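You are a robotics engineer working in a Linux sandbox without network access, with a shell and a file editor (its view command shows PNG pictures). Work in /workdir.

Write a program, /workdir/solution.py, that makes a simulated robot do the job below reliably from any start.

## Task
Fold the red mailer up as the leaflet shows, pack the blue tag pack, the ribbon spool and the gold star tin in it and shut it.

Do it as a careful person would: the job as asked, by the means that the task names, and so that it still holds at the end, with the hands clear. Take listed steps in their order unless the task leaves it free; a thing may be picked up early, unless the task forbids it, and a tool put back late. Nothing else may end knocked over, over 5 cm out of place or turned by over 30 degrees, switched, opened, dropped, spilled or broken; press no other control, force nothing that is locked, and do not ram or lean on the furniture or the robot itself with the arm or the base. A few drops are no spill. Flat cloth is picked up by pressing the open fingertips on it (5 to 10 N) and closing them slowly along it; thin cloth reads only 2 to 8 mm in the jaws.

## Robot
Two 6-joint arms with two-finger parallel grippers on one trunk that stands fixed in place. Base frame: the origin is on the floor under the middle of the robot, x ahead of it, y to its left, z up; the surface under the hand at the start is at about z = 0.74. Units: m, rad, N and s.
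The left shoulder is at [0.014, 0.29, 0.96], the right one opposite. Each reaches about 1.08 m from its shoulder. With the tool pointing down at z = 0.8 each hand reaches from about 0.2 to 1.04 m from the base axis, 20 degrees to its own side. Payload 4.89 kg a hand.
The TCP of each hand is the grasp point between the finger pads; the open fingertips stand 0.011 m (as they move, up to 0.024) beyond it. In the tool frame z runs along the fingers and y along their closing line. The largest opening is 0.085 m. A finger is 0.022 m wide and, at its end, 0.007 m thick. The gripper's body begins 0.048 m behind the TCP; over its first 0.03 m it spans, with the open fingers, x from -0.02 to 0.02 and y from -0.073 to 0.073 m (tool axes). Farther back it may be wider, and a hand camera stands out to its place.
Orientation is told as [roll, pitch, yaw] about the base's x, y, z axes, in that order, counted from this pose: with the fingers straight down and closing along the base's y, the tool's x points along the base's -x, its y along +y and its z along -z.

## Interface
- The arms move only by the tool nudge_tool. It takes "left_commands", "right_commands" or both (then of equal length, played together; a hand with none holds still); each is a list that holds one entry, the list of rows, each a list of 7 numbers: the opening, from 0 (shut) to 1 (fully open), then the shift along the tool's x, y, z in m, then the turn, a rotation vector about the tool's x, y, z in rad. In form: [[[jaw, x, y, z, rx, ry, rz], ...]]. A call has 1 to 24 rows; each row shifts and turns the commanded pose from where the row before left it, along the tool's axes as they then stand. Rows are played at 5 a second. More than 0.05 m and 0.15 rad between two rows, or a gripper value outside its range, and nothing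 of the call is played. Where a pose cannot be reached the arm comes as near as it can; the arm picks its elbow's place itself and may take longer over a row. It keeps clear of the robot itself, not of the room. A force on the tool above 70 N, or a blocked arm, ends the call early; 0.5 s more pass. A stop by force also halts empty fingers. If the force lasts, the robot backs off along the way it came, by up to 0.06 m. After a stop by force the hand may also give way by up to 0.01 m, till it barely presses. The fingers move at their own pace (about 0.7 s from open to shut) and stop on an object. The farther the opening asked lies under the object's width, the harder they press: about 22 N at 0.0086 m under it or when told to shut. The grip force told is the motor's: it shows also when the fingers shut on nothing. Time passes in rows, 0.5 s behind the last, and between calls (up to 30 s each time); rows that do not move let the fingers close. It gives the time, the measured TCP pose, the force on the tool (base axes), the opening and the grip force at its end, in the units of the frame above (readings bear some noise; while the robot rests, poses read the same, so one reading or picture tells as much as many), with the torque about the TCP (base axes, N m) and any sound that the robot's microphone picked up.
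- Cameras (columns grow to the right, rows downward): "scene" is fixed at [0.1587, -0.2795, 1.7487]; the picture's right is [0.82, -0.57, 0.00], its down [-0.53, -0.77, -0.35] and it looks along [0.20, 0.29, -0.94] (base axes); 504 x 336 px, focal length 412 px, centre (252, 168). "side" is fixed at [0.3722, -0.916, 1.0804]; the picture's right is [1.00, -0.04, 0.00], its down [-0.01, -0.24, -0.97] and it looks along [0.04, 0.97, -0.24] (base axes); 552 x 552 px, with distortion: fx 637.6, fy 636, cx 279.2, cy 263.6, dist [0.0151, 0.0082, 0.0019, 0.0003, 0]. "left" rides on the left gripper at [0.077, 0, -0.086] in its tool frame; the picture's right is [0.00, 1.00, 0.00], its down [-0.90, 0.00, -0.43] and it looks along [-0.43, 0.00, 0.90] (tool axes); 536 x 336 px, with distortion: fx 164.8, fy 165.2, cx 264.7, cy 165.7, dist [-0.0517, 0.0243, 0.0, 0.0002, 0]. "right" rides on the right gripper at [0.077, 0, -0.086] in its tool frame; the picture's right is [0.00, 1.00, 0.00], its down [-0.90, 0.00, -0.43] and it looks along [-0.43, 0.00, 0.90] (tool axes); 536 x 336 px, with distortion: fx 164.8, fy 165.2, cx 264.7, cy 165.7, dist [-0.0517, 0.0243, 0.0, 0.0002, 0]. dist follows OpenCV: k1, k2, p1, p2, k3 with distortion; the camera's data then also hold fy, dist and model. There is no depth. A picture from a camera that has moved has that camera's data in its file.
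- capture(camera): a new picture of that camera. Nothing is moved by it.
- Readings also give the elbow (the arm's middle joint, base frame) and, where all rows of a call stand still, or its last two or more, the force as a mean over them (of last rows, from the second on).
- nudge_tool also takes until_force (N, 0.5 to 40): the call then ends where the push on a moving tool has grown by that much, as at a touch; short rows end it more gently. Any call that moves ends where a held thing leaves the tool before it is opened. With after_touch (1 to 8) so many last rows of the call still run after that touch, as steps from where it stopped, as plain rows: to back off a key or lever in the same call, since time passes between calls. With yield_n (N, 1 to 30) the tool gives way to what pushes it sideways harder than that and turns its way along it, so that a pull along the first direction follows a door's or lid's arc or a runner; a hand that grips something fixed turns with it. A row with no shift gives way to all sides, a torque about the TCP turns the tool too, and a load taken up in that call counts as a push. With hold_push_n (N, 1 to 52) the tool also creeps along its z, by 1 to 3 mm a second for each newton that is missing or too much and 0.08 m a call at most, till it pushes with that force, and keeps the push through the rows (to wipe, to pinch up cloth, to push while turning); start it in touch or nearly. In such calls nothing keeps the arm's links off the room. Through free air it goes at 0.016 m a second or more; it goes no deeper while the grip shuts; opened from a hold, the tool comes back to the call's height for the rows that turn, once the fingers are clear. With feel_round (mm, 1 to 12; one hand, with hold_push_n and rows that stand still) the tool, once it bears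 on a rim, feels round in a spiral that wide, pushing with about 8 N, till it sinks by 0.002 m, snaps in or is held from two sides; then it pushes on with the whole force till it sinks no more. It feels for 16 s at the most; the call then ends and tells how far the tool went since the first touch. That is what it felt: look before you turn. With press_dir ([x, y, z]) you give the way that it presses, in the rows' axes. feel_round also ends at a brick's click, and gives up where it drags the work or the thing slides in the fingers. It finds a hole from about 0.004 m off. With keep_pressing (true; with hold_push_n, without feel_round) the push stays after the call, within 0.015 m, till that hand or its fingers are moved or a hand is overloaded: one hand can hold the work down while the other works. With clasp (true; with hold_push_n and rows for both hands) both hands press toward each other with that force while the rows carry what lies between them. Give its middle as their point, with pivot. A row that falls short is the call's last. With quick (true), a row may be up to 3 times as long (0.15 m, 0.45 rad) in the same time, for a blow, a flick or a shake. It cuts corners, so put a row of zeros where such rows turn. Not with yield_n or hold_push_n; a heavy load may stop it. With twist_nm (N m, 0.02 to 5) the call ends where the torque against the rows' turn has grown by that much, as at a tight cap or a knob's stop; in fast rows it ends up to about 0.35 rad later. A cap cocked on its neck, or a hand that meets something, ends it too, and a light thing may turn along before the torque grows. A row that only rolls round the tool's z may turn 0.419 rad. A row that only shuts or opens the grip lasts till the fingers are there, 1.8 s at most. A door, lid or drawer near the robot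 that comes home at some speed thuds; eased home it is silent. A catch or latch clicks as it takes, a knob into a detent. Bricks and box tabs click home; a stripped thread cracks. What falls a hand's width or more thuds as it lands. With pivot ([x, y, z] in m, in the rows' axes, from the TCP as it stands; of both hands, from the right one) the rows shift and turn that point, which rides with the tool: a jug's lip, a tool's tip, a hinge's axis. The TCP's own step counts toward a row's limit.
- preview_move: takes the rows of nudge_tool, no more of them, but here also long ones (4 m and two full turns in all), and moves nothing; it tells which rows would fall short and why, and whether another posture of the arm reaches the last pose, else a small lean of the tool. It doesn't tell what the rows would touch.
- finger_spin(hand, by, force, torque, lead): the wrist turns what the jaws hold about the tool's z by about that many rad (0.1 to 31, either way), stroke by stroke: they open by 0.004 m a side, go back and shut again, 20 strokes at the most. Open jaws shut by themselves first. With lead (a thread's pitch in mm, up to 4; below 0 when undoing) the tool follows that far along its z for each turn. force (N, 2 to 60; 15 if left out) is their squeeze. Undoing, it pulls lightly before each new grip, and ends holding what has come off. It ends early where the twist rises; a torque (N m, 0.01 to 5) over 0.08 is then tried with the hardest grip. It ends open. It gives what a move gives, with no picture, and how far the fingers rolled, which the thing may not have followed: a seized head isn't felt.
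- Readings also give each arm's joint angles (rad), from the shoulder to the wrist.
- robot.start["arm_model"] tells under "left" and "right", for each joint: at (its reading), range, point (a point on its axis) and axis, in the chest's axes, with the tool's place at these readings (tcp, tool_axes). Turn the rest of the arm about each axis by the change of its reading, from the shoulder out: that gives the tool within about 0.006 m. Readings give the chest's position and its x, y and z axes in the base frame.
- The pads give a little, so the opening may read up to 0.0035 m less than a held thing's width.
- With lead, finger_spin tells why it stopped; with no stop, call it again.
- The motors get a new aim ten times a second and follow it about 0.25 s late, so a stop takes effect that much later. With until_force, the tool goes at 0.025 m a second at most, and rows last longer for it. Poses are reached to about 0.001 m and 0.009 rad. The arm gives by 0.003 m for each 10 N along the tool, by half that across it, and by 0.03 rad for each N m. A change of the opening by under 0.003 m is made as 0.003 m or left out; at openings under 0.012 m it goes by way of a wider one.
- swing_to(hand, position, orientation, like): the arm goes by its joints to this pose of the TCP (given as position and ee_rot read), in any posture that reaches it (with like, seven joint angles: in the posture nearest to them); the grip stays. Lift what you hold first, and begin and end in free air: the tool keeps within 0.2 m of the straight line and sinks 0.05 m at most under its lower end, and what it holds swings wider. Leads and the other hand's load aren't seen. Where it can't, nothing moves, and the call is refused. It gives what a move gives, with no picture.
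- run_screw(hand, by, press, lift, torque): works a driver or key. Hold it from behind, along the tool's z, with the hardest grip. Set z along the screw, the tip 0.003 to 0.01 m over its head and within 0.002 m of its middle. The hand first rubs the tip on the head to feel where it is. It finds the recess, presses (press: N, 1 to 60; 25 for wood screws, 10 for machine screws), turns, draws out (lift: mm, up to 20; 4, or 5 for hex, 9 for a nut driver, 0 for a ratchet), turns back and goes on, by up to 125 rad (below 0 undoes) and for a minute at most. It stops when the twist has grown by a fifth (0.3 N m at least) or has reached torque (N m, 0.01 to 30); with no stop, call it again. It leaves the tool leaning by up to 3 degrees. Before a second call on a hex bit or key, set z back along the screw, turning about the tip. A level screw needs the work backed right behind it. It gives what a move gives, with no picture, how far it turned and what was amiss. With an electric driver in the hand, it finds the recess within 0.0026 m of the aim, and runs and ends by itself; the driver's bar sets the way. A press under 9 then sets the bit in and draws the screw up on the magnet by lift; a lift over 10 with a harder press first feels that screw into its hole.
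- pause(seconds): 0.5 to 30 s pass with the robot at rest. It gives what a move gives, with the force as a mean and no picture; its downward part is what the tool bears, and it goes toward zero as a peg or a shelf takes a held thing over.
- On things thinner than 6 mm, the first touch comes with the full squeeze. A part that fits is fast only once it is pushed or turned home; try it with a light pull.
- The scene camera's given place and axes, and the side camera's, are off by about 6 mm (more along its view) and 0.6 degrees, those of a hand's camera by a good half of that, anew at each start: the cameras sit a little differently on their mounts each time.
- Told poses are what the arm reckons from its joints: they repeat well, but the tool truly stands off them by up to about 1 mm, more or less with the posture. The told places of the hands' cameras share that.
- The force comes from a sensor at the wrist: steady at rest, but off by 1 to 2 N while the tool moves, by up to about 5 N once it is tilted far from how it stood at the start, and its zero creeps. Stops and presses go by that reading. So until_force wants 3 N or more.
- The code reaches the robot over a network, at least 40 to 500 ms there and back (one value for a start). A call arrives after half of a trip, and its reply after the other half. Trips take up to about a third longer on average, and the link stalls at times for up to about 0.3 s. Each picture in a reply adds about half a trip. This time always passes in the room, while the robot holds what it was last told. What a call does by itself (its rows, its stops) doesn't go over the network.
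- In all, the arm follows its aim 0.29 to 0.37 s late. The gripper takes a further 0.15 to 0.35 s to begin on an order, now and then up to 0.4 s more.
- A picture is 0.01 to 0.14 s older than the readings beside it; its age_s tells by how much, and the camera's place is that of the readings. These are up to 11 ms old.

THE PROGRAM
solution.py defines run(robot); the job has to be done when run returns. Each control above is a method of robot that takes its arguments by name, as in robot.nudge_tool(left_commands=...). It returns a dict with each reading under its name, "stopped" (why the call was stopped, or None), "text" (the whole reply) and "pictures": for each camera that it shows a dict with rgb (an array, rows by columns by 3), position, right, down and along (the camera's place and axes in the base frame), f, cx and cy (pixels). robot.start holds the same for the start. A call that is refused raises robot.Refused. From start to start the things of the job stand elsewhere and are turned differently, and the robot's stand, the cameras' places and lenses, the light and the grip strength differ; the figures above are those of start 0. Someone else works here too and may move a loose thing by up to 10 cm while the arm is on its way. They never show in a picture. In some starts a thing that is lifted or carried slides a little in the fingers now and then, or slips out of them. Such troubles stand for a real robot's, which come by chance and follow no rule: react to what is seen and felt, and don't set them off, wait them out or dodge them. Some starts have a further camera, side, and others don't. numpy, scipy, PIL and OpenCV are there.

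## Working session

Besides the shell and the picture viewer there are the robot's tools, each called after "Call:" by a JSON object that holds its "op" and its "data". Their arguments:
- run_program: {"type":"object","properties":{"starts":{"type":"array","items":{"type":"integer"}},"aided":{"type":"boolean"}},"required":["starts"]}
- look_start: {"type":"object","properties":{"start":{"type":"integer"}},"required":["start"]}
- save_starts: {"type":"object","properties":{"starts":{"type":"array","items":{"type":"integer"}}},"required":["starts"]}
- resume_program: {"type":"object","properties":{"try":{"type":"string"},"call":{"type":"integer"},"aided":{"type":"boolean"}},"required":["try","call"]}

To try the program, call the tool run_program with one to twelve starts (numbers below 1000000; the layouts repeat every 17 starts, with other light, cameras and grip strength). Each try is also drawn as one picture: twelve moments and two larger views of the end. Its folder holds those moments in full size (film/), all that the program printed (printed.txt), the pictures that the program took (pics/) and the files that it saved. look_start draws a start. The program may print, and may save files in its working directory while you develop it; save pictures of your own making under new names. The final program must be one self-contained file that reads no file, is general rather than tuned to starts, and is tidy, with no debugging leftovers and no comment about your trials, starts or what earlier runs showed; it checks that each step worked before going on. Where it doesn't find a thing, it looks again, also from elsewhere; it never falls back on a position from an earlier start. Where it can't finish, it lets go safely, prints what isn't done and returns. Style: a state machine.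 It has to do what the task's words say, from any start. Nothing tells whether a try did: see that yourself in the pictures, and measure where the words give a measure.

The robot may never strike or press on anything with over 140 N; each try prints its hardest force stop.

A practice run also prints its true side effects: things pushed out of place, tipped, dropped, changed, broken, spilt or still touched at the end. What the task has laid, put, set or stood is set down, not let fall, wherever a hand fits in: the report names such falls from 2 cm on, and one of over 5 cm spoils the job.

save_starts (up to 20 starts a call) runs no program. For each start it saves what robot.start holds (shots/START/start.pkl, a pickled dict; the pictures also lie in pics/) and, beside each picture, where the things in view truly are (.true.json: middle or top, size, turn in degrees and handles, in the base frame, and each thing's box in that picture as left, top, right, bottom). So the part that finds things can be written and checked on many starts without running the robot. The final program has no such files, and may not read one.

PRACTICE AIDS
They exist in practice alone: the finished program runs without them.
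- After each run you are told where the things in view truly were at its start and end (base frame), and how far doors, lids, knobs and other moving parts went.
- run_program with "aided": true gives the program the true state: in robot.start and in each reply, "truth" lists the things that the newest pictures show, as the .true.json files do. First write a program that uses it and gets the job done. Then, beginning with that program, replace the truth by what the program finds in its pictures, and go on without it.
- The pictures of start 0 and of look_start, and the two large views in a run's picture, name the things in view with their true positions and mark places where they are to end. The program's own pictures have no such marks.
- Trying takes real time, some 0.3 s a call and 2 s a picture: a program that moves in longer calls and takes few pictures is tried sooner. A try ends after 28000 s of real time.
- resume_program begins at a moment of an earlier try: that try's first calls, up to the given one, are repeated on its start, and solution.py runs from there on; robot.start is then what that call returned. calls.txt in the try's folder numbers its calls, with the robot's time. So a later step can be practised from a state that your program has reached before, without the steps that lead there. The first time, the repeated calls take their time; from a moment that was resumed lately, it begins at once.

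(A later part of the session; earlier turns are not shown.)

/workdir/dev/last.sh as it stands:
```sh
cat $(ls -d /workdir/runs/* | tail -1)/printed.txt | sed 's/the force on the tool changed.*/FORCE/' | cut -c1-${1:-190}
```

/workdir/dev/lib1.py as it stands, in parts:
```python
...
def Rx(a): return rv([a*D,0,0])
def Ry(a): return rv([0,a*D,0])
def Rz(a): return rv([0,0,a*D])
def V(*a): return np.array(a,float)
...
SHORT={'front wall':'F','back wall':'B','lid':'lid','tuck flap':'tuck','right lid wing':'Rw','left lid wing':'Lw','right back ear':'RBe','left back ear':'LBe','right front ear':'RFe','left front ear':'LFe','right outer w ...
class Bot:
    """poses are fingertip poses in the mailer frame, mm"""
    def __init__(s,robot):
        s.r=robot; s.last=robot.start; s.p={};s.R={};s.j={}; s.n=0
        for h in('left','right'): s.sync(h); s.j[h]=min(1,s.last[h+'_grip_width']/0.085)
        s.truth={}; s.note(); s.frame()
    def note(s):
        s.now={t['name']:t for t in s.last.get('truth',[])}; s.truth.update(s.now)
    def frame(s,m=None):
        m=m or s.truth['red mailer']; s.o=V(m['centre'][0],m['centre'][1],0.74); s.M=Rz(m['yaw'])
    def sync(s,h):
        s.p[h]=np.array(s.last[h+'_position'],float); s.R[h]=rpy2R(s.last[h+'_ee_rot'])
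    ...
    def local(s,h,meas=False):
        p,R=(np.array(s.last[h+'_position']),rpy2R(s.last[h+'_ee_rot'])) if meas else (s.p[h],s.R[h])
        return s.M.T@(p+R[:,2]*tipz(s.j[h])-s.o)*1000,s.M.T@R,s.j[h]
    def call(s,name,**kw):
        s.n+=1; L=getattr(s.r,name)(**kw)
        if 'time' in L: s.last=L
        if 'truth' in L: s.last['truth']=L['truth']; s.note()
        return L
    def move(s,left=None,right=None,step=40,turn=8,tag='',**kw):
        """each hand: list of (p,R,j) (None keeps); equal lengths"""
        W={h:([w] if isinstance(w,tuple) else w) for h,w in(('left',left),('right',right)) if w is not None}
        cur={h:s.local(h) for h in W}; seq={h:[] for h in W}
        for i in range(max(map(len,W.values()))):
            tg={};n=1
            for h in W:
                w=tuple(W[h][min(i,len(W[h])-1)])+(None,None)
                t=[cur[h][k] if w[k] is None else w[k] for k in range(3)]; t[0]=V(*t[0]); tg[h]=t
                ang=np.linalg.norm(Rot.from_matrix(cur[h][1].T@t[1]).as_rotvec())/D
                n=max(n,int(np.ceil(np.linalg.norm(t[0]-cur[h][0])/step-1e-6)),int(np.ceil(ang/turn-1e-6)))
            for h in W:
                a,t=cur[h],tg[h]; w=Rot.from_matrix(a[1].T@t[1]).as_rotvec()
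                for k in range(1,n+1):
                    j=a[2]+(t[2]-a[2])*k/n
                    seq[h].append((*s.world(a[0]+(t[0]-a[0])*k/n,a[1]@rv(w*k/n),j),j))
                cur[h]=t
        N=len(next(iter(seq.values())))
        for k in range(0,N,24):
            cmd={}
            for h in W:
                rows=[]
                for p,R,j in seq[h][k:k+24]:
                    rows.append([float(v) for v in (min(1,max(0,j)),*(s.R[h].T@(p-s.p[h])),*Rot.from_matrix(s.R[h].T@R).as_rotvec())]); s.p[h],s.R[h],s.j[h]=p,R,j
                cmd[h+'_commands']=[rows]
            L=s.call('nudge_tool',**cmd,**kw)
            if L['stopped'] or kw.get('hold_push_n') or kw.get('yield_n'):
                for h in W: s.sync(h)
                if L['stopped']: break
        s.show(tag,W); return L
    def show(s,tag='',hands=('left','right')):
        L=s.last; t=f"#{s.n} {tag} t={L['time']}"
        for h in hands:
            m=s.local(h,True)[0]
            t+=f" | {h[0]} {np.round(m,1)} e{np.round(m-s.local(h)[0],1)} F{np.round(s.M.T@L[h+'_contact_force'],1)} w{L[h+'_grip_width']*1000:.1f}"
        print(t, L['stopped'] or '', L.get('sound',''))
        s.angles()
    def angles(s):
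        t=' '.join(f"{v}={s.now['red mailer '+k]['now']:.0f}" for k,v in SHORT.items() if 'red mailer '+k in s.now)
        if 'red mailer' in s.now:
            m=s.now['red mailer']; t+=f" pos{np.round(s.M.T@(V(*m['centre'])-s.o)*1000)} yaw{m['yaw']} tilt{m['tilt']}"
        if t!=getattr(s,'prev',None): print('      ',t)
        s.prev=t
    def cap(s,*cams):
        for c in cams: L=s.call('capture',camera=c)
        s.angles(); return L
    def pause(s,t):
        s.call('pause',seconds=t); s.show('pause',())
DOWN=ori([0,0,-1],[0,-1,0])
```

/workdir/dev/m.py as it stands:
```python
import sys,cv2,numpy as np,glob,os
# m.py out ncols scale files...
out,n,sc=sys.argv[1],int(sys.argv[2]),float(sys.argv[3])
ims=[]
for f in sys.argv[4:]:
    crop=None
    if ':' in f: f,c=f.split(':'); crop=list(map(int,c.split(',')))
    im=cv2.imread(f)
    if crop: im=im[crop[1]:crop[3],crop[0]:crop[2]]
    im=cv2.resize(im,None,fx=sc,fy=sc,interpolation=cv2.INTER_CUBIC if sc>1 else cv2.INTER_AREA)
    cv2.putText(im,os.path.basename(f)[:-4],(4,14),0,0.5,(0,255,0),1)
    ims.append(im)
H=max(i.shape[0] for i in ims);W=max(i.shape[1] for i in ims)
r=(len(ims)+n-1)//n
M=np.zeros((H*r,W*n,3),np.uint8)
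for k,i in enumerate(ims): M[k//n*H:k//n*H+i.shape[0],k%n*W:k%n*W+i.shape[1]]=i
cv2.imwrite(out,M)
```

```bash
cd /workdir; cat > dev/e4.py <<'E'
def run(robot):
    b=Bot(robot)
    HL=Ry(-40)@DOWN
    X=50
    b.move(left=((-50,40,150),HL,0),right=((X,-152,150),DOWN,0))
    b.move(left=((-50,40,15),),right=((X,-152,15),))
    b.move(left=((-50,40,-1),),right=((X,-152,-0.8),),step=3)
    b.cap('side')
    b.move(right=((X,-142.5,-0.8),),step=2)
    L=142.5-11-61.5
    def arc(a,dz=0): return ((X,-61.5-11-L*np.cos(a*D),L*np.sin(a*D)-dz),)
    b.move(right=[arc(a,0.8) for a in (2,4,7,10,15,20)])
    b.move(right=[arc(a,0.8) for a in (25,30,35,40,45)])
    b.move(right=[arc(a,0.8+(a-45)*0.4) for a in (50,55,60,65,70)])
    b.cap('side')
    def push(a,r=58):
        return ((X,-61.5-11-r*np.cos(a*D)-1.5*np.sin(a*D),1.5+r*np.sin(a*D)-1.5*np.cos(a*D)),)
    b.pause(2); b.show()
    b.move(right=[push(a) for a in (75,80,85,90)]); b.pause(2); b.show()
    b.move(right=((X,-150,50),),step=10); b.pause(2);b.show()
    b.pause(10)
    for top in (110,130,150):
        b.move(right=[push(a) for a in range(60,top+1,10)],tag=str(top)); b.pause(1); b.show()
        b.move(right=[push(a) for a in range(top,50,-10)]+[((X,-150,50),)],step=10); b.pause(2);b.show()
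        b.pause(10)
    b.cap('side')
    b.pause(30);b.pause(30)
E
cat dev/lib1.py dev/e4.py > solution.py
```

```text
(no output)
```

Call:
{"op": "run_program", "data": {"starts": [9], "aided": true}}

```text
start 9: the program ran to its end; ended at 162 s after 33 calls; force stops 0; side effects: gift mailer is still touched; picture: runs/006_start9/film.png
truly, at the start (base frame, m): red mailer middle [0.441, 0.099, 0.741], turned -81.0 degrees; blue tag pack middle [0.577, -0.21, 0.756], turned -80.0 degrees; red mailer inside top [0.445, 0.1, 0.743], turned -81.0 degrees; ribbon spool middle [0.399, -0.24, 0.756], turned -80.0 degrees; gold star tin middle [0.488, -0.225, 0.756], turned -80.0 degrees; red mailer back wall middle [0.538, 0.115, 0.741], turned to -0.0 degrees (shut 90.0, open 0.0); red mailer left back ear middle [0.518, 0.231, 0.741], turned to 0.0 degrees (shut 90.0, open 0.0); red mailer lid middle [0.633, 0.131, 0.741], turned to -0.0 degrees (shut 90.0, open 0.0); red mailer left lid wing middle [0.616, 0.239, 0.741], turned to 0.0 degrees (shut 90.0, open 0.0); red mailer left outer wall middle [0.42, 0.227, 0.741], turned to 0.0 degrees (shut 90.0, open 0.0); red mailer right back ear middle [0.556, -0.001, 0.741], turned to 0.0 degrees (shut 90.0, open 0.0); red mailer right lid wing middle [0.651, 0.023, 0.741], turned to 0.0 degrees (shut 90.0, open 0.0); red mailer left wall top middle [0.414, 0.267, 0.741], turned to 0.0 degrees (shut 90.0, open 0.0); goods board middle [0.488, -0.225, 0.744], turned -80.0 degrees; red mailer tuck flap middle [0.725, 0.146, 0.741], turned to -0.0 degrees (shut 90.0, open 0.0); red mailer right outer wall middle [0.463, -0.029, 0.741], turned to 0.0 degrees (shut 90.0, open 0.0)
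truly, at the end (base frame, m): red mailer middle [0.442, 0.099, 0.741], turned -80.0 degrees; blue tag pack middle [0.577, -0.21, 0.756], turned -80.0 degrees; red mailer inside top [0.446, 0.1, 0.743], turned -80.0 degrees; ribbon spool middle [0.399, -0.24, 0.756], turned -80.0 degrees; gold star tin middle [0.488, -0.225, 0.756], turned -80.0 degrees; red mailer left outer wall middle [0.421, 0.227, 0.741], turned to 0.0 degrees (shut 90.0, open 0.0); red mailer left back ear middle [0.518, 0.232, 0.741], turned to 0.0 degrees (shut 90.0, open 0.0); red mailer back wall middle [0.539, 0.116, 0.741], turned to 0.0 degrees (shut 90.0, open 0.0); red mailer front wall middle [0.346, 0.083, 0.742], turned to 0.6 degrees (shut 90.0, open 0.0); red mailer right front ear middle [0.367, -0.033, 0.742], turned to -0.0 degrees (shut 90.0, open 0.0); red mailer left wall top middle [0.414, 0.267, 0.742], turned to -0.0 degrees (shut 90.0, open 0.0); red mailer left front ear middle [0.327, 0.199, 0.742], turned to -0.0 degrees (shut 90.0, open 0.0); red mailer left inner wall middle [0.407, 0.305, 0.742], turned to -0.0 degrees (shut 90.0, open 0.0); red mailer left lid wing middle [0.616, 0.24, 0.741], turned to 0.0 degrees (shut 90.0, open 0.0); red mailer lid middle [0.634, 0.132, 0.741], turned to -0.0 degrees (shut 90.0, open 0.0); red mailer right outer wall middle [0.464, -0.029, 0.742], turned to -0.0 degrees (shut 90.0, open 0.0)
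truly, parts that move: red mailer back wall turns from 90 (shut) to 0 (open) degrees: -0 at the start, -0 to -0 on the way, 0 at the end; red mailer left back ear turns from 90 (shut) to 0 (open) degrees: 0 at the start, 0 to 0 on the way, 0 at the end; red mailer lid turns from 90 (shut) to 0 (open) degrees: -0 at the start, -0 to -0 on the way, -0 at the end; red mailer left lid wing turns from 90 (shut) to 0 (open) degrees: 0 at the start, 0 to 0 on the way, 0 at the end; red mailer left outer wall turns from 90 (shut) to 0 (open) degrees: 0 at the start, 0 to 0 on the way, 0 at the end; red mailer right back ear turns from 90 (shut) to 0 (open) degrees: 0 at the start, 0 to 0 on the way, 0 at the end; red mailer right lid wing turns from 90 (shut) to 0 (open) degrees: 0 at the start, 0 to 0 on the way, 0 at the end; red mailer left wall top turns from 90 (shut) to 0 (open) degrees: 0 at the start, 0 to 0 on the way, -0 at the end
0 RFe=0 LFe=0 Ro=-0 Lo=0 Lt=-0 Li=-0 pos[0. 1. 1.] yaw-80.0 tilt0
#14 pause t=25.1  
#14  t=25.1 | l [-49.5  39.7   4.7] e[ 0.5 -0.3  5.7] F[-0.6 -0.9 18.9] w0.0 | r [  51.  -151.    50.1] e[ 1.  -1.   0.1] F[ 0.4 -0.2  0.3] w0.0  
#15 pause t=35.6  
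#16 110 t=37.7 | r [ 50.8 -55.7  55.9] e[ 0.8 -1.6 -0.6] F[ 0.7 -0.5  0.5] w0.0  
       F=1 B=0 Lw=0 LBe=0 RFe=0 LFe=-0 Ro=-0 Rt=0 Lo=0 Lt=-0 Li=-0 pos[0. 1. 1.] yaw-80.0 tilt0
#17 pause t=39.2  
#17  t=39.2 | l [-49.4  39.8   4.7] e[ 0.6 -0.2  5.7] F[-0.5 -0.9 18.7] w0.0 | r [ 50.5 -55.3  56.3] e[ 0.5 -1.3 -0.2] F[ 0.5 -0.6  0.4] w0.0  
#18  t=43.1 | r [  50.3 -151.3   49.7] e[ 0.3 -1.3 -0.3] F[ 0.2 -0.  -0.1] w0.0  
       F=1 B=0 lid=-0 Lw=0 LBe=0 RFe=0 LFe=-0 Ro=-0 Lo=0 Lt=-0 Li=-0 pos[0. 1. 1.] yaw-80.0 tilt0
#19 pause t=45.6  
#19  t=45.6 | l [-49.4  39.8   4.7] e[ 0.6 -0.2  5.7] F[-0.5 -0.7 18.7] w0.0 | r [  50.3 -151.1   49.7] e[ 0.3 -1.1 -0.3] F[ 0.3 -0.2  0. ] w0.0  
#20 pause t=56.1  
#21 130 t=58.6 | r [ 50.3 -37.5  46.3] e[ 0.3 -1.2 -0.6] F[-0.2  0.   0.5] w0.0  
       F=1 B=0 Lw=0 LBe=0 RFe=0 LFe=-0 Ro=-0 Rt=0 Lo=0 Lt=-0 Li=-0 pos[0. 1. 1.] yaw-80.0 tilt0
#22 pause t=60.1  
#22  t=60.1 | l [-49.4  40.    4.9] e[0.6 0.  5.9] F[-0.5 -0.6 18.6] w0.0 | r [ 50.2 -36.9  46.5] e[ 0.2 -0.6 -0.4] F[-0.2 -0.2  0.2] w0.0  
#23  t=64.8 | r [  50.6 -149.9   49.4] e[ 0.6  0.1 -0.6] F[-0.3  0.1  0.3] w0.0  
       F=1 B=0 lid=-0 Lw=0 LBe=0 RFe=0 LFe=-0 Ro=-0 Lo=0 Lt=-0 Li=-0 pos[0. 1. 1.] yaw-80.0 tilt0
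#24 pause t=67.3  
       F=1 B=0 lid=-0 Lw=0 LBe=0 RFe=-0 LFe=-0 Ro=-0 Lo=0 Lt=-0 Li=-0 pos[0. 1. 1.] yaw-80.0 tilt0
#24  t=67.3 | l [-49.4  40.    4.9] e[0.6 0.  5.9] F[-0.6 -0.5 18.7] w0.0 | r [  50.5 -149.8   49.5] e[ 0.5  0.2 -0.5] F[-0.5 -0.1  0.2] w0.0  
#25 pause t=77.9  
#26 150 t=80.8 | r [ 50.3 -23.1  31.2] e[ 0.3 -0.1 -0.6] F[ 0.5 -0.3  0.3] w0.0  
       F=1 B=0 RBe=0 LBe=0 RFe=-0 LFe=-0 Ro=-0 Rt=0 Lo=0 Lt=-0 Li=-0 pos[0. 1. 1.] yaw-80.0 tilt0
#27 pause t=82.3  
#27  t=82.3 | l [-49.4  40.1   4.9] e[0.6 0.1 5.9] F[-0.6 -0.4 18.8] w0.0 | r [ 50.3 -22.9  30.9] e[ 0.3  0.1 -0.9] F[ 0.2 -0.6  0. ] w0.0  
#28  t=87.8 | r [  50.3 -149.5   49.5] e[ 0.3  0.5 -0.5] F[ 0.1 -0.2  0.3] w0.0  
       F=1 B=0 lid=-0 Lw=0 LBe=0 RFe=-0 LFe=-0 Ro=-0 Lo=0 Lt=-0 Li=-0 pos[0. 1. 1.] yaw-80.0 tilt0
#29 pause t=90.3  
#29  t=90.3 | l [-49.4  40.1   4.9] e[0.6 0.1 5.9] F[-0.6 -0.2 18.8] w0.0 | r [  50.3 -149.5   49.5] e[ 0.3  0.5 -0.5] F[ 0.2 -0.2  0.3] w0.0  
#30 pause t=100.9  
#32 pause t=131.5  
#33 pause t=162.0
```

```bash
cd /workdir; dev/last.sh | sed -E 's/\| l .*\| r/r/; s/ B=.*pos/ pos/'
```

```text
#1  t=3.4 r [  50.  -152.8  149.9] e[ 0.  -0.8 -0.1] F[0.5 0.1 0.5] w0.0  
       F=0 pos[0. 0. 1.] yaw-81.0 tilt0
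#2  t=4.9 r [  50.1 -152.3   14.9] e[ 0.1 -0.3 -0.1] F[ 0.4 -0.3  0.5] w0.0  
#3  t=6.7 r [  50.4 -153.    -0.3] e[ 0.4 -1.   0.5] F[-0.1  0.   1.7] w0.0  
       F=0 pos[0. 0. 1.] yaw-81.0 tilt0
#5  t=8.5 | r [  50.7 -144.6   -0.1] e[ 0.7 -2.1  0.7] F[ 0.8 -3.9  4.1] w0.0  
       F=-0 pos[0. 0. 1.] yaw-81.0 tilt0
#6  t=10.3 | r [  50.8 -139.2   22.8] e[ 0.8 -0.9 -0.4] F[ 0.1 -0.   0.8] w0.0  
       F=1 pos[0. 1. 1.] yaw-80.0 tilt0
#7  t=12.0 | r [  50.2 -123.5   48.5] e[ 0.2 -1.5 -0.2] F[ 0.5 -0.7 -0.1] w0.0  
#8  t=13.6 | r [ 50.4 -96.9  54.7] e[ 0.4 -0.5 -0.3] F[ 0.5 -0.6  0. ] w0.0  
       F=1 pos[0. 1. 1.] yaw-80.0 tilt0
#10 pause t=16.2  
#10  t=16.2 r [ 50.4 -97.3  54.9] e[ 0.4 -0.9 -0.1] F[ 0.3 -0.7  0. ] w0.0  
#11  t=17.7 | r [ 50.7 -75.3  59.1] e[ 0.7 -1.3 -0.4] F[ 0.2 -0.6 -0.3] w0.0  
       F=1 pos[0. 1. 1.] yaw-80.0 tilt0
#12 pause t=20.3  
#12  t=20.3 r [ 50.6 -75.2  59.3] e[ 0.6 -1.2 -0.2] F[ 0.3 -0.5 -0.2] w0.0  
#13  t=22.5 | r [  50.9 -151.2   50.1] e[ 0.9 -1.2  0.1] F[0.5 0.3 0.4] w0.0  
       F=1 pos[0. 1. 1.] yaw-80.0 tilt0
#14 pause t=25.1  
#14  t=25.1 r [  51.  -151.    50.1] e[ 1.  -1.   0.1] F[ 0.4 -0.2  0.3] w0.0  
#15 pause t=35.6  
#16 110 t=37.7 | r [ 50.8 -55.7  55.9] e[ 0.8 -1.6 -0.6] F[ 0.7 -0.5  0.5] w0.0  
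       F=1 pos[0. 1. 1.] yaw-80.0 tilt0
#17 pause t=39.2  
#17  t=39.2 r [ 50.5 -55.3  56.3] e[ 0.5 -1.3 -0.2] F[ 0.5 -0.6  0.4] w0.0  
#18  t=43.1 | r [  50.3 -151.3   49.7] e[ 0.3 -1.3 -0.3] F[ 0.2 -0.  -0.1] w0.0  
       F=1 pos[0. 1. 1.] yaw-80.0 tilt0
#19 pause t=45.6  
#19  t=45.6 r [  50.3 -151.1   49.7] e[ 0.3 -1.1 -0.3] F[ 0.3 -0.2  0. ] w0.0  
#20 pause t=56.1  
#21 130 t=58.6 | r [ 50.3 -37.5  46.3] e[ 0.3 -1.2 -0.6] F[-0.2  0.   0.5] w0.0  
       F=1 pos[0. 1. 1.] yaw-80.0 tilt0
#22 pause t=60.1  
#22  t=60.1 r [ 50.2 -36.9  46.5] e[ 0.2 -0.6 -0.4] F[-0.2 -0.2  0.2] w0.0  
#23  t=64.8 | r [  50.6 -149.9   49.4] e[ 0.6  0.1 -0.6] F[-0.3  0.1  0.3] w0.0  
       F=1 pos[0. 1. 1.] yaw-80.0 tilt0
#24 pause t=67.3  
       F=1 pos[0. 1. 1.] yaw-80.0 tilt0
#24  t=67.3 r [  50.5 -149.8   49.5] e[ 0.5  0.2 -0.5] F[-0.5 -0.1  0.2] w0.0  
#25 pause t=77.9  
#26 150 t=80.8 | r [ 50.3 -23.1  31.2] e[ 0.3 -0.1 -0.6] F[ 0.5 -0.3  0.3] w0.0  
       F=1 pos[0. 1. 1.] yaw-80.0 tilt0
#27 pause t=82.3  
#27  t=82.3 r [ 50.3 -22.9  30.9] e[ 0.3  0.1 -0.9] F[ 0.2 -0.6  0. ] w0.0  
#28  t=87.8 | r [  50.3 -149.5   49.5] e[ 0.3  0.5 -0.5] F[ 0.1 -0.2  0.3] w0.0  
       F=1 pos[0. 1. 1.] yaw-80.0 tilt0
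#29 pause t=90.3  
#29  t=90.3 r [  50.3 -149.5   49.5] e[ 0.3  0.5 -0.5] F[ 0.2 -0.2  0.3] w0.0  
#30 pause t=100.9  
#32 pause t=131.5  
#33 pause t=162.0  
```

```bash
cd /workdir; sed -i 's/-142.5,-0.8/-140,-0.5/; s/L=142.5/L=140/; s/(-50,40,-1)/(-50,40,1)/' dev/e4.py; python3 - <<'E'
s=open('/workdir/dev/e4.py').read()
s=s.replace("    b.move(right=[arc(a,0.8) for a in (25","    if b.now['red mailer front wall']['now']<10: return\n    b.move(right=[arc(a,0.8) for a in (25").replace("b.pause(30);b.pause(30)","b.pause(30)").replace("; b.show()","").replace(";b.show()","")
open('/workdir/dev/e4.py','w').write(s)
E
cat dev/lib1.py dev/e4.py > solution.py; echo 'print("."*2500)' >/dev/null
```

```text
(no output)
```

Call:
{"op": "run_program", "data": {"starts": [9], "aided": true}}

```text
start 9: the program ran to its end; ended at 11 s after 6 calls; force stops 0; side effects: gift mailer is still touched; picture: runs/007_start9/film.png
truly, at the start (base frame, m): red mailer middle [0.441, 0.099, 0.741], turned -81.0 degrees; blue tag pack middle [0.577, -0.21, 0.756], turned -80.0 degrees; red mailer inside top [0.445, 0.1, 0.743], turned -81.0 degrees; ribbon spool middle [0.399, -0.24, 0.756], turned -80.0 degrees; gold star tin middle [0.488, -0.225, 0.756], turned -80.0 degrees; red mailer back wall middle [0.538, 0.115, 0.741], turned to -0.0 degrees (shut 90.0, open 0.0); red mailer left back ear middle [0.518, 0.231, 0.741], turned to 0.0 degrees (shut 90.0, open 0.0); red mailer lid middle [0.633, 0.131, 0.741], turned to -0.0 degrees (shut 90.0, open 0.0); red mailer left lid wing middle [0.616, 0.239, 0.741], turned to 0.0 degrees (shut 90.0, open 0.0); red mailer left outer wall middle [0.42, 0.227, 0.741], turned to 0.0 degrees (shut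 90.0, open 0.0); red mailer right back ear middle [0.556, -0.001, 0.741], turned to 0.0 degrees (shut 90.0, open 0.0); red mailer right lid wing middle [0.651, 0.023, 0.741], turned to 0.0 degrees (shut 90.0, open 0.0); red mailer left wall top middle [0.414, 0.267, 0.741], turned to 0.0 degrees (shut 90.0, open 0.0); goods board middle [0.488, -0.225, 0.744], turned -80.0 degrees; red mailer tuck flap middle [0.725, 0.146, 0.741], turned to -0.0 degrees (shut 90.0, open 0.0); red mailer right outer wall middle [0.463, -0.029, 0.741], turned to 0.0 degrees (shut 90.0, open 0.0)
truly, at the end (base frame, m): red mailer middle [0.444, 0.099, 0.741], turned -80.0 degrees; blue tag pack middle [0.577, -0.21, 0.756], turned -80.0 degrees; red mailer inside top [0.447, 0.1, 0.743], turned -80.0 degrees; ribbon spool middle [0.399, -0.24, 0.756], turned -80.0 degrees; gold star tin middle [0.488, -0.225, 0.756], turned -80.0 degrees; red mailer front wall middle [0.347, 0.082, 0.742], turned to 0.5 degrees (shut 90.0, open 0.0); red mailer left outer wall middle [0.42, 0.227, 0.741], turned to 0.0 degrees (shut 90.0, open 0.0); red mailer left back ear middle [0.518, 0.232, 0.742], turned to 0.0 degrees (shut 90.0, open 0.0); red mailer back wall middle [0.54, 0.117, 0.741], turned to 0.0 degrees (shut 90.0, open 0.0); red mailer right front ear middle [0.369, -0.033, 0.742], turned to 0.0 degrees (shut 90.0, open 0.0); red mailer left wall top middle [0.413, 0.267, 0.742], turned to -0.0 degrees (shut 90.0, open 0.0); red mailer left front ear middle [0.328, 0.198, 0.742], turned to 0.0 degrees (shut 90.0, open 0.0); red mailer left inner wall middle [0.406, 0.305, 0.742], turned to -0.0 degrees (shut 90.0, open 0.0); red mailer left lid wing middle [0.616, 0.242, 0.742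], turned to 0.0 degrees (shut 90.0, open 0.0); red mailer right outer wall middle [0.467, -0.029, 0.741], turned to -0.0 degrees (shut 90.0, open 0.0); red mailer lid middle [0.635, 0.134, 0.741], turned to -0.0 degrees (shut 90.0, open 0.0)
truly, parts that move: red mailer back wall turns from 90 (shut) to 0 (open) degrees: -0 at the start, -0 to -0 on the way, 0 at the end; red mailer left back ear turns from 90 (shut) to 0 (open) degrees: 0 at the start, 0 to 0 on the way, 0 at the end; red mailer lid turns from 90 (shut) to 0 (open) degrees: -0 at the start, -0 to -0 on the way, -0 at the end; red mailer left lid wing turns from 90 (shut) to 0 (open) degrees: 0 at the start, 0 to 0 on the way, 0 at the end; red mailer left outer wall turns from 90 (shut) to 0 (open) degrees: 0 at the start, 0 to 0 on the way, 0 at the end; red mailer right back ear turns from 90 (shut) to 0 (open) degrees: 0 at the start, 0 to 0 on the way, 0 at the end; red mailer right lid wing turns from 90 (shut) to 0 (open) degrees: 0 at the start, 0 to 0 on the way, 0 at the end; red mailer left wall top turns from 90 (shut) to 0 (open) degrees: 0 at the start, 0 to 0 on the way, -0 at the end
#1  t=3.4 | l [-50.2  39.6 150.2] e[-0.2 -0.4  0.2] F[-0.5  2.  -0.2] w0.0 | r [  50.  -152.8  149.9] e[ 0.  -0.8 -0.1] F[0.5 0.1 0.5] w0.0  
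       F=0 B=-0 lid=-0 Lw=0 LBe=0 RFe=-0 LFe=-0 Ro=0 Lo=0 Lt=0 Li=0 pos[0. 0. 1.] yaw-81.0 tilt0
#2  t=4.9 | l [-49.2  39.1  14.8] e[ 0.8 -0.9 -0.2] F[-0.7  1.9  0.2] w0.0 | r [  50.1 -152.3   14.9] e[ 0.1 -0.3 -0.1] F[ 0.4 -0.3  0.5] w0.0  
#3  t=6.7 | l [-49.4  39.4   4.6] e[ 0.6 -0.6  3.6] F[-0.4 -1.1 11.4] w0.0 | r [  50.3 -152.9   -0.3] e[ 0.3 -0.9  0.5] F[ 0.2 -0.1  1.5] w0.0  
       F=0 B=0 lid=-0 Lw=0 LBe=0 RFe=0 LFe=0 Ro=-0 Lo=0 Lt=-0 Li=-0 pos[0. 0. 1.] yaw-81.0 tilt0
#5  t=8.9 | r [  51.  -143.2   -0.3] e[ 1.  -3.2  0.2] F[ 0.5 -6.7  5. ] w0.0  
       F=-0 B=0 lid=-0 Lw=0 LBe=0 RFe=0 LFe=0 Ro=0 Lo=0 Lt=-0 Li=-0 pos[0. 1. 1.] yaw-80.0 tilt0
#6  t=10.7 | r [  49.9 -137.    22.2] e[-0.1 -1.1 -0.1] F[ 0.1 -0.1  0.1] w0.0  
       F=0 B=0 lid=-0 Lw=0 LBe=0 RFe=0 LFe=0 Ro=-0 Lo=0 Lt=-0 Li=-0 pos[0. 3. 1.] yaw-80.0 tilt0
```

```bash
cd /workdir; dev/last.sh | sed -E 's/\| l .*\| r/r/; s/ B=.*pos/ pos/' | head -24
```

```text
#1  t=3.4 r [  50.  -152.8  149.9] e[ 0.  -0.8 -0.1] F[0.5 0.1 0.5] w0.0  
       F=0 pos[0. 0. 1.] yaw-81.0 tilt0
#2  t=4.9 r [  50.1 -152.3   14.9] e[ 0.1 -0.3 -0.1] F[ 0.4 -0.3  0.5] w0.0  
#3  t=6.7 r [  50.3 -152.9   -0.3] e[ 0.3 -0.9  0.5] F[ 0.2 -0.1  1.5] w0.0  
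       F=0 pos[0. 0. 1.] yaw-81.0 tilt0
#5  t=8.9 | r [  51.  -143.2   -0.3] e[ 1.  -3.2  0.2] F[ 0.5 -6.7  5. ] w0.0  
       F=-0 pos[0. 1. 1.] yaw-80.0 tilt0
#6  t=10.7 | r [  49.9 -137.    22.2] e[-0.1 -1.1 -0.1] F[ 0.1 -0.1  0.1] w0.0  
       F=0 pos[0. 3. 1.] yaw-80.0 tilt0
```

```bash
cd /workdir; sed -i 's/X=50/X=28/; s/(-50,40,/(28,45,/g; s/(28,45,1)/(28,45,0)/' dev/e4.py; cat dev/lib1.py dev/e4.py > solution.py
```

```text
(no output)
```

Call:
{"op": "run_program", "data": {"starts": [9], "aided": true}}

```text
start 9: the program ran to its end; ended at 11 s after 6 calls; force stops 0; side effects: gift mailer is still touched; picture: runs/008_start9/film.png
truly, at the start (base frame, m): red mailer middle [0.441, 0.099, 0.741], turned -81.0 degrees; blue tag pack middle [0.577, -0.21, 0.756], turned -80.0 degrees; red mailer inside top [0.445, 0.1, 0.743], turned -81.0 degrees; ribbon spool middle [0.399, -0.24, 0.756], turned -80.0 degrees; gold star tin middle [0.488, -0.225, 0.756], turned -80.0 degrees; red mailer back wall middle [0.538, 0.115, 0.741], turned to -0.0 degrees (shut 90.0, open 0.0); red mailer left back ear middle [0.518, 0.231, 0.741], turned to 0.0 degrees (shut 90.0, open 0.0); red mailer lid middle [0.633, 0.131, 0.741], turned to -0.0 degrees (shut 90.0, open 0.0); red mailer left lid wing middle [0.616, 0.239, 0.741], turned to 0.0 degrees (shut 90.0, open 0.0); red mailer left outer wall middle [0.42, 0.227, 0.741], turned to 0.0 degrees (shut 90.0, open 0.0); red mailer right back ear middle [0.556, -0.001, 0.741], turned to 0.0 degrees (shut 90.0, open 0.0); red mailer right lid wing middle [0.651, 0.023, 0.741], turned to 0.0 degrees (shut 90.0, open 0.0); red mailer left wall top middle [0.414, 0.267, 0.741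], turned to 0.0 degrees (shut 90.0, open 0.0); goods board middle [0.488, -0.225, 0.744], turned -80.0 degrees; red mailer tuck flap middle [0.725, 0.146, 0.741], turned to -0.0 degrees (shut 90.0, open 0.0); red mailer right outer wall middle [0.463, -0.029, 0.741], turned to 0.0 degrees (shut 90.0, open 0.0)
truly, at the end (base frame, m): red mailer middle [0.443, 0.1, 0.741], turned -81.0 degrees; blue tag pack middle [0.577, -0.21, 0.756], turned -80.0 degrees; red mailer inside top [0.447, 0.1, 0.743], turned -81.0 degrees; ribbon spool middle [0.399, -0.24, 0.756], turned -80.0 degrees; gold star tin middle [0.488, -0.225, 0.756], turned -80.0 degrees; red mailer back wall middle [0.54, 0.116, 0.742], turned to 0.0 degrees (shut 90.0, open 0.0); red mailer front wall middle [0.347, 0.083, 0.741], turned to -0.0 degrees (shut 90.0, open 0.0); red mailer right front ear middle [0.367, -0.032, 0.742], turned to 0.0 degrees (shut 90.0, open 0.0); red mailer right back ear middle [0.558, -0.001, 0.742], turned to 0.0 degrees (shut 90.0, open 0.0); red mailer right outer wall middle [0.465, -0.029, 0.742], turned to 0.0 degrees (shut 90.0, open 0.0); red mailer left back ear middle [0.519, 0.232, 0.742], turned to 0.0 degrees (shut 90.0, open 0.0); red mailer left outer wall middle [0.422, 0.228, 0.742], turned to 0.0 degrees (shut 90.0, open 0.0); red mailer lid middle [0.635, 0.132, 0.742], turned to -0.0 degrees (shut 90.0, open 0.0); red mailer left front ear middle [0.329, 0.2, 0.742], turned to 0.0 degrees (shut 90.0, open 0.0); red mailer right wall top middle [0.471, -0.068, 0.742], turned to 0.0 degrees (shut 90.0, open 0.0); red mailer right lid wing middle [0.653, 0.024, 0.742], turned to 0.0 degrees (shut 90.0, open 0.0)
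truly, parts that move: red mailer back wall turns from 90 (shut) to 0 (open) degrees: -0 at the start, -0 to -0 on the way, 0 at the end; red mailer left back ear turns from 90 (shut) to 0 (open) degrees: 0 at the start, 0 to 0 on the way, 0 at the end; red mailer lid turns from 90 (shut) to 0 (open) degrees: -0 at the start, -0 to -0 on the way, -0 at the end; red mailer left lid wing turns from 90 (shut) to 0 (open) degrees: 0 at the start, 0 to 0 on the way, 0 at the end; red mailer left outer wall turns from 90 (shut) to 0 (open) degrees: 0 at the start, 0 to 0 on the way, 0 at the end; red mailer right back ear turns from 90 (shut) to 0 (open) degrees: 0 at the start, 0 to 0 on the way, 0 at the end; red mailer right lid wing turns from 90 (shut) to 0 (open) degrees: 0 at the start, 0 to 0 on the way, 0 at the end; red mailer left wall top turns from 90 (shut) to 0 (open) degrees: 0 at the start, 0 to 0 on the way, 0 at the end
#1  t=3.6 | l [ 27.9  44.4 150.6] e[-0.1 -0.6  0.6] F[-1.1  2.2  0.1] w0.0 | r [  28.2 -152.7  150.1] e[ 0.2 -0.7  0.1] F[0.3 0.7 0.2] w0.0  
       F=0 B=-0 lid=-0 Rw=0 RBe=0 LBe=0 RFe=-0 LFe=-0 Ro=0 Rt=0 Lo=0 pos[0. 0. 1.] yaw-81.0 tilt0
#2  t=5.1 | l [27.6 44.4 14.6] e[-0.4 -0.6 -0.4] F[-0.5  1.5 -0.3] w0.0 | r [  28.8 -152.8   14.9] e[ 0.8 -0.8 -0.1] F[ 0.2 -0.   0.6] w0.0  
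#3  t=6.9 | l [28.  44.7  4.7] e[ 0.  -0.3  4.7] F[-0.6 -1.  15.4] w0.0 | r [  28.6 -152.6   -0.2] e[ 0.6 -0.6  0.6] F[-0.2 -0.4  2.3] w0.0  
       F=0 B=0 lid=-0 Rw=0 RBe=0 LBe=0 RFe=0 LFe=0 Ro=0 Rt=-0 Lo=0 pos[0. 0. 1.] yaw-81.0 tilt0
#5  t=9.1 | r [  28.  -143.4   -0. ] e[ 0.  -3.4  0.5] F[ 0.5 -8.1  3.7] w0.0  
       F=-0 B=0 lid=-0 Rw=0 RBe=0 LBe=0 RFe=0 LFe=0 Ro=0 Rt=-0 Lo=0 pos[-1.  2.  1.] yaw-81.0 tilt0
#6  t=10.9 | r [  28.2 -136.8   22.3] e[ 0.2 -0.9 -0. ] F[-0.1 -0.2 -0.3] w0.0  
       F=-0 B=0 lid=-0 Rw=0 RBe=0 LBe=0 RFe=0 LFe=0 Ro=0 Rt=0 Lo=0 pos[-1.  2.  1.] yaw-81.0 tilt0
```

```bash
cd /workdir; dev/last.sh | sed -E 's/\| l .*\| r/r/; s/ B=.*pos/ pos/' | head -20
```

```text
#1  t=3.6 r [  28.2 -152.7  150.1] e[ 0.2 -0.7  0.1] F[0.3 0.7 0.2] w0.0  
       F=0 pos[0. 0. 1.] yaw-81.0 tilt0
#2  t=5.1 r [  28.8 -152.8   14.9] e[ 0.8 -0.8 -0.1] F[ 0.2 -0.   0.6] w0.0  
#3  t=6.9 r [  28.6 -152.6   -0.2] e[ 0.6 -0.6  0.6] F[-0.2 -0.4  2.3] w0.0  
       F=0 pos[0. 0. 1.] yaw-81.0 tilt0
#5  t=9.1 | r [  28.  -143.4   -0. ] e[ 0.  -3.4  0.5] F[ 0.5 -8.1  3.7] w0.0  
       F=-0 pos[-1.  2.  1.] yaw-81.0 tilt0
#6  t=10.9 | r [  28.2 -136.8   22.3] e[ 0.2 -0.9 -0. ] F[-0.1 -0.2 -0.3] w0.0  
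       F=-0 pos[-1.  2.  1.] yaw-81.0 tilt0
```

```bash
cd /workdir; python3 - <<'E'
s=open('dev/lib1.py').read()
s=s.replace("    def __init__(s,robot):\n","    def __init__(s,robot,resume=None):\n")
s=s.replace("        s.truth={}; s.note(); s.frame()\n","""        s.truth={}; s.states={}; s.x={}
        if resume:
            import glob
            s.states={k:v for k,v in pickle.load(open(glob.glob(f'/workdir/runs/{resume[0]:03d}_*')[0]+'/states.pkl','rb')).items() if k<=resume[1]}
            s.__dict__.update(pickle.loads(s.states[resume[1]])); s.note()
        else: s.note(); s.frame()
    def save(s):
        s.states[s.n]=pickle.dumps({k:getattr(s,k) for k in ('p','R','j','n','o','M','truth','x')}); pickle.dump(s.states,open('states.pkl','wb'))
""")
s=s.replace("        s.n+=1; L=getattr(s.r,name)(**kw)\n","        s.n+=1; L=getattr(s.r,name)(**kw)\n")
s=s.replace("s.last['truth']=L['truth']; s.note()\n        return L","s.last['truth']=L['truth']; s.note()\n        s.save()\n        return L")
s=s.replace("                for h in W: s.sync(h)\n","                for h in W: s.sync(h)\n                s.save()\n")
s=s.replace("""t=' '.join(f"{v}={s.now['red mailer '+k]['now']:.0f}" for k,v in SHORT.items() if 'red mailer '+k in s.now)""","""t=' '.join(f"{v}={s.now['red mailer '+k]['now']:.0f}" for k,v in SHORT.items() if 'red mailer '+k in s.now and abs(s.now['red mailer '+k]['now'])>0.5)""")
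s=s.replace("""t+=f" | {h[0]} {np.round(m,1)} e{np.round(m-s.local(h)[0],1)} F{np.round(s.M.T@L[h+'_contact_force'],1)} w{L[h+'_grip_width']*1000:.1f}\"""","""f=lambda v:','.join(f'{a:.1f}' for a in v)
            t+=f" |{h[0]} {f(m)} e{f(m-s.local(h)[0])} F{f(s.M.T@L[h+'_contact_force'])}"+(f" w{L[h+'_grip_width']*1000:.1f}" if L[h+'_grip_width']>0.0004 else '')""")
s=s.replace("print(t, L['stopped'] or '', L.get('sound',''))","print(t, (L['stopped'] or '').replace('the force on the tool changed by as much as was asked; the commanded pose now lies on the row\\'s line, as far along as the tool got','FORCE'), *[l for l in L['text'].split('\\n') if 'sound' in l or 'hear' in l], end=' ')")
s=s.replace("        if t!=getattr(s,'prev',None): print('      ',t)\n","        print('>>',t if t!=getattr(s,'prev',None) else '')\n")
s=s.replace("""t+=f" pos{np.round(s.M.T@(V(*m['centre'])-s.o)*1000)} yaw{m['yaw']} tilt{m['tilt']}\"""","""t+=" @%d,%d,%d"%tuple(np.round(s.M.T@(V(*m['centre'])-s.o)*1000))+f" y{m['yaw']:.0f}"+(f" tilt{m['tilt']}" if m['tilt'] else '')""")
open('dev/lib1.py','w').write(s)
E
cat > dev/e5.py <<'E'
def run(robot):
    b=Bot(robot)
    HL=Ry(-40)@DOWN
    X=28
    # look at the right fingers from the left camera
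    b.move(left=((-60,-60,150),Rz(-90)@Rx(75)@DOWN,1),right=((X,-60,150),DOWN,0))
    b.cap('left')
    b.move(right=((X,-60,150),Rz(90)@DOWN,0)); b.cap('left')
    b.move(right=((X,-60,150),Rz(90)@DOWN,1)); b.cap('left')
    b.move(left=((X,45,150),HL,0),right=((X,-152,150),DOWN,0))
    b.move(left=((X,45,15),),right=((X,-152,15),))
    b.move(left=((X,45,0),),right=((X,-152,-0.5),),step=3)
    b.cap('side')
    b.move(right=((X,-140,-0.5),),step=2)
    L=140-11-61.5
    def arc(a,dz=0): return ((X,-61.5-11-L*np.cos(a*D),L*np.sin(a*D)-dz),)
    for a in (1,2,3,5,7,10,15,20):
        b.move(right=arc(a,0.5),tag=str(a))
E
cat dev/lib1.py dev/e5.py > solution.py
```

```text
(no output)
```

Call:
{"op": "run_program", "data": {"starts": [9], "aided": true}}

```text
start 9: the program ran to its end; ended at 24 s after 19 calls; force stops 0; side effects: gift mailer is still touched; picture: runs/009_start9/film.png
truly, at the start (base frame, m): red mailer middle [0.441, 0.099, 0.741], turned -81.0 degrees; blue tag pack middle [0.577, -0.21, 0.756], turned -80.0 degrees; red mailer inside top [0.445, 0.1, 0.743], turned -81.0 degrees; ribbon spool middle [0.399, -0.24, 0.756], turned -80.0 degrees; gold star tin middle [0.488, -0.225, 0.756], turned -80.0 degrees; red mailer back wall middle [0.538, 0.115, 0.741], turned to -0.0 degrees (shut 90.0, open 0.0); red mailer left back ear middle [0.518, 0.231, 0.741], turned to 0.0 degrees (shut 90.0, open 0.0); red mailer lid middle [0.633, 0.131, 0.741], turned to -0.0 degrees (shut 90.0, open 0.0); red mailer left lid wing middle [0.616, 0.239, 0.741], turned to 0.0 degrees (shut 90.0, open 0.0); red mailer left outer wall middle [0.42, 0.227, 0.741], turned to 0.0 degrees (shut 90.0, open 0.0); red mailer right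 back ear middle [0.556, -0.001, 0.741], turned to 0.0 degrees (shut 90.0, open 0.0); red mailer right lid wing middle [0.651, 0.023, 0.741], turned to 0.0 degrees (shut 90.0, open 0.0); red mailer left wall top middle [0.414, 0.267, 0.741], turned to 0.0 degrees (shut 90.0, open 0.0); goods board middle [0.488, -0.225, 0.744], turned -80.0 degrees; red mailer tuck flap middle [0.725, 0.146, 0.741], turned to -0.0 degrees (shut 90.0, open 0.0); red mailer right outer wall middle [0.463, -0.029, 0.741], turned to 0.0 degrees (shut 90.0, open 0.0)
truly, at the end (base frame, m): red mailer middle [0.444, 0.1, 0.741], turned -80.0 degrees; blue tag pack middle [0.577, -0.21, 0.756], turned -80.0 degrees; red mailer inside top [0.448, 0.1, 0.743], turned -80.0 degrees; ribbon spool middle [0.399, -0.24, 0.756], turned -80.0 degrees; gold star tin middle [0.488, -0.225, 0.756], turned -80.0 degrees; red mailer back wall middle [0.541, 0.116, 0.741], turned to 0.0 degrees (shut 90.0, open 0.0); red mailer front wall middle [0.347, 0.084, 0.742], turned to 0.5 degrees (shut 90.0, open 0.0); red mailer right front ear middle [0.368, -0.032, 0.742], turned to 0.0 degrees (shut 90.0, open 0.0); red mailer right back ear middle [0.558, 0.0, 0.742], turned to 0.0 degrees (shut 90.0, open 0.0); red mailer right outer wall middle [0.465, -0.028, 0.741], turned to 0.0 degrees (shut 90.0, open 0.0); red mailer left back ear middle [0.52, 0.232, 0.742], turned to 0.0 degrees (shut 90.0, open 0.0); red mailer left outer wall middle [0.422, 0.228, 0.742], turned to 0.0 degrees (shut 90.0, open 0.0); red mailer lid middle [0.636, 0.132, 0.741], turned to -0.0 degrees (shut 90.0, open 0.0); red mailer left front ear middle [0.329, 0.2, 0.742], turned to 0.0 degrees (shut 90.0, open 0.0);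 red mailer right wall top middle [0.472, -0.068, 0.742], turned to -0.0 degrees (shut 90.0, open 0.0); red mailer right lid wing middle [0.654, 0.024, 0.742], turned to 0.0 degrees (shut 90.0, open 0.0)
truly, parts that move: red mailer back wall turns from 90 (shut) to 0 (open) degrees: -0 at the start, -0 to -0 on the way, 0 at the end; red mailer left back ear turns from 90 (shut) to 0 (open) degrees: 0 at the start, 0 to 0 on the way, 0 at the end; red mailer lid turns from 90 (shut) to 0 (open) degrees: -0 at the start, -0 to -0 on the way, -0 at the end; red mailer left lid wing turns from 90 (shut) to 0 (open) degrees: 0 at the start, 0 to 0 on the way, 0 at the end; red mailer left outer wall turns from 90 (shut) to 0 (open) degrees: 0 at the start, 0 to 0 on the way, 0 at the end; red mailer right back ear turns from 90 (shut) to 0 (open) degrees: 0 at the start, 0 to 0 on the way, 0 at the end; red mailer right lid wing turns from 90 (shut) to 0 (open) degrees: 0 at the start, 0 to 0 on the way, 0 at the end; red mailer left wall top turns from 90 (shut) to 0 (open) degrees: 0 at the start, 0 to 0 on the way, 0 at the end
#1  t=3.6 |l -60.5,-59.9,150.4 e-0.5,0.1,0.4 F-0.6,2.6,0.2 w85.1 |r 27.7,-60.4,149.6 e-0.3,-0.4,-0.4 F0.2,0.9,-0.1  >>  @0,0,1 y-81
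>> 
#3  t=6.7 |r 28.0,-60.3,149.7 e0.0,-0.3,-0.3 F-0.4,-0.0,0.3  >> 
>> 
#5  t=8.3 |r 28.3,-60.8,149.9 e0.3,-0.8,-0.1 F0.6,0.0,0.7 w85.1  >> 
>> 
#7  t=11.4 |l 28.6,44.5,150.2 e0.6,-0.5,0.2 F-1.2,1.1,0.3 |r 28.2,-152.9,149.9 e0.2,-0.9,-0.1 F0.3,0.1,0.1  >> 
#8  t=12.8 |l 27.8,44.6,14.5 e-0.2,-0.4,-0.5 F-0.8,1.4,0.3 |r 28.3,-152.3,15.0 e0.3,-0.3,-0.0 F0.5,0.2,-0.4  >> 
#9  t=14.7 |l 28.2,44.9,4.7 e0.2,-0.1,4.7 F-0.8,-0.4,13.7 |r 28.6,-152.8,-0.1 e0.6,-0.8,0.4 F1.0,-0.8,1.8  >> 
>> 
#11  t=16.6 |r 28.2,-142.6,-0.3 e0.2,-2.6,0.2 F1.0,-6.3,1.0  >>  @-1,2,1 y-81
#12 1 t=17.5 |r 28.4,-142.4,0.2 e0.4,-2.4,-0.5 F0.3,-5.9,-0.9  >>  @-1,3,1 y-81
#13 2 t=18.4 |r 28.3,-142.4,0.7 e0.3,-2.4,-1.2 F0.4,-6.0,-0.8  >> F=1 @-1,3,1 y-81
#14 3 t=19.2 |r 28.6,-142.4,2.0 e0.6,-2.5,-1.0 F0.3,-6.0,-1.0  >> F=2 @-1,3,1 y-81
#15 5 t=20.1 |r 28.4,-142.2,4.4 e0.4,-2.5,-1.0 F-0.5,-6.0,-1.3  >> F=4 @-1,3,1 y-80
#16 7 t=20.9 |r 28.5,-142.1,6.1 e0.5,-2.6,-1.6 F1.2,-4.7,-1.1  >> F=5 @-1,3,2 y-80
#17 10 t=21.8 |r 28.4,-139.2,11.2 e0.4,-0.2,-0.0 F-0.2,-0.5,0.0  >>  @-1,3,1 y-80
#18 15 t=22.6 |r 28.0,-138.6,16.7 e0.0,-0.9,-0.3 F0.5,-0.4,-0.1  >> 
#19 20 t=23.5 |r 28.3,-136.2,22.3 e0.3,-0.3,-0.3 F0.4,-0.3,0.2  >>
```

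```bash
cd /workdir; P=$(ls -d runs/* | tail -1)/pics; python3 dev/m.py tmp/a.png 3 1 $(ls $P/*left.png | tail -3)
```

```text
(no output)
```

View /workdir/tmp/a.png

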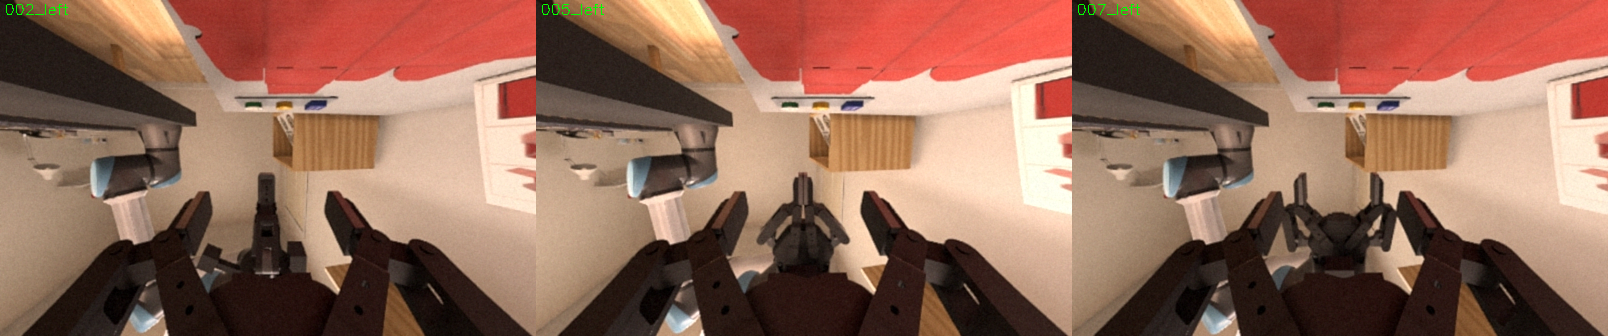

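```bash
cd /workdir; cat > dev/e4.py <<'E'
def run(robot):
    b=Bot(robot)
    HL=Ry(-40)@DOWN
    X=28
    b.move(left=((X,0,150),HL,0),right=((X,-152,150),DOWN,0))
    b.move(left=((X,0,15),),right=((X,-152,15),))
    b.move(left=((X,0,-4),),right=((X,-152,-0.5),),step=3)
    b.cap('side')
    b.move(right=((X,-139,-0.5),),step=2)
    L=139-11-61.5
    def arc(a,dz=0): return ((X,-61.5-11-L*np.cos(a*D),L*np.sin(a*D)-dz),)
    for a in (2,5,10,15,20,30,40,50): b.move(right=[arc(a,0.5)],step=2,tag=str(a))
    if b.now['red mailer front wall']['now']<10: return
    b.move(right=[arc(a,0.8+(a-45)*0.4) for a in (55,60,65,70)])
    b.cap('side')
    def push(a,r=58):
        return ((X,-61.5-11-r*np.cos(a*D)-1.5*np.sin(a*D),1.5+r*np.sin(a*D)-1.5*np.cos(a*D)),)
    b.move(right=[push(a) for a in (75,80,85,90)]); b.pause(2); b.show('',['right'])
    b.move(right=((X,-150,50),),step=10); b.pause(2)
    b.pause(10)
    b.move(left=[((X,0,10),),((X-40,45,10),),((X-40,45,-2),)],step=10)
    for top in (110,130,150):
        b.move(right=[push(a) for a in range(60,top+1,10)],tag=str(top)); b.pause(1)
        b.move(right=[push(a) for a in range(top,50,-10)]+[((X,-150,50),)],step=10); b.pause(2)
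        b.pause(10)
    b.cap('side')
    b.pause(30)
E
cat dev/lib1.py dev/e4.py > solution.py
```

```text
(no output)
```

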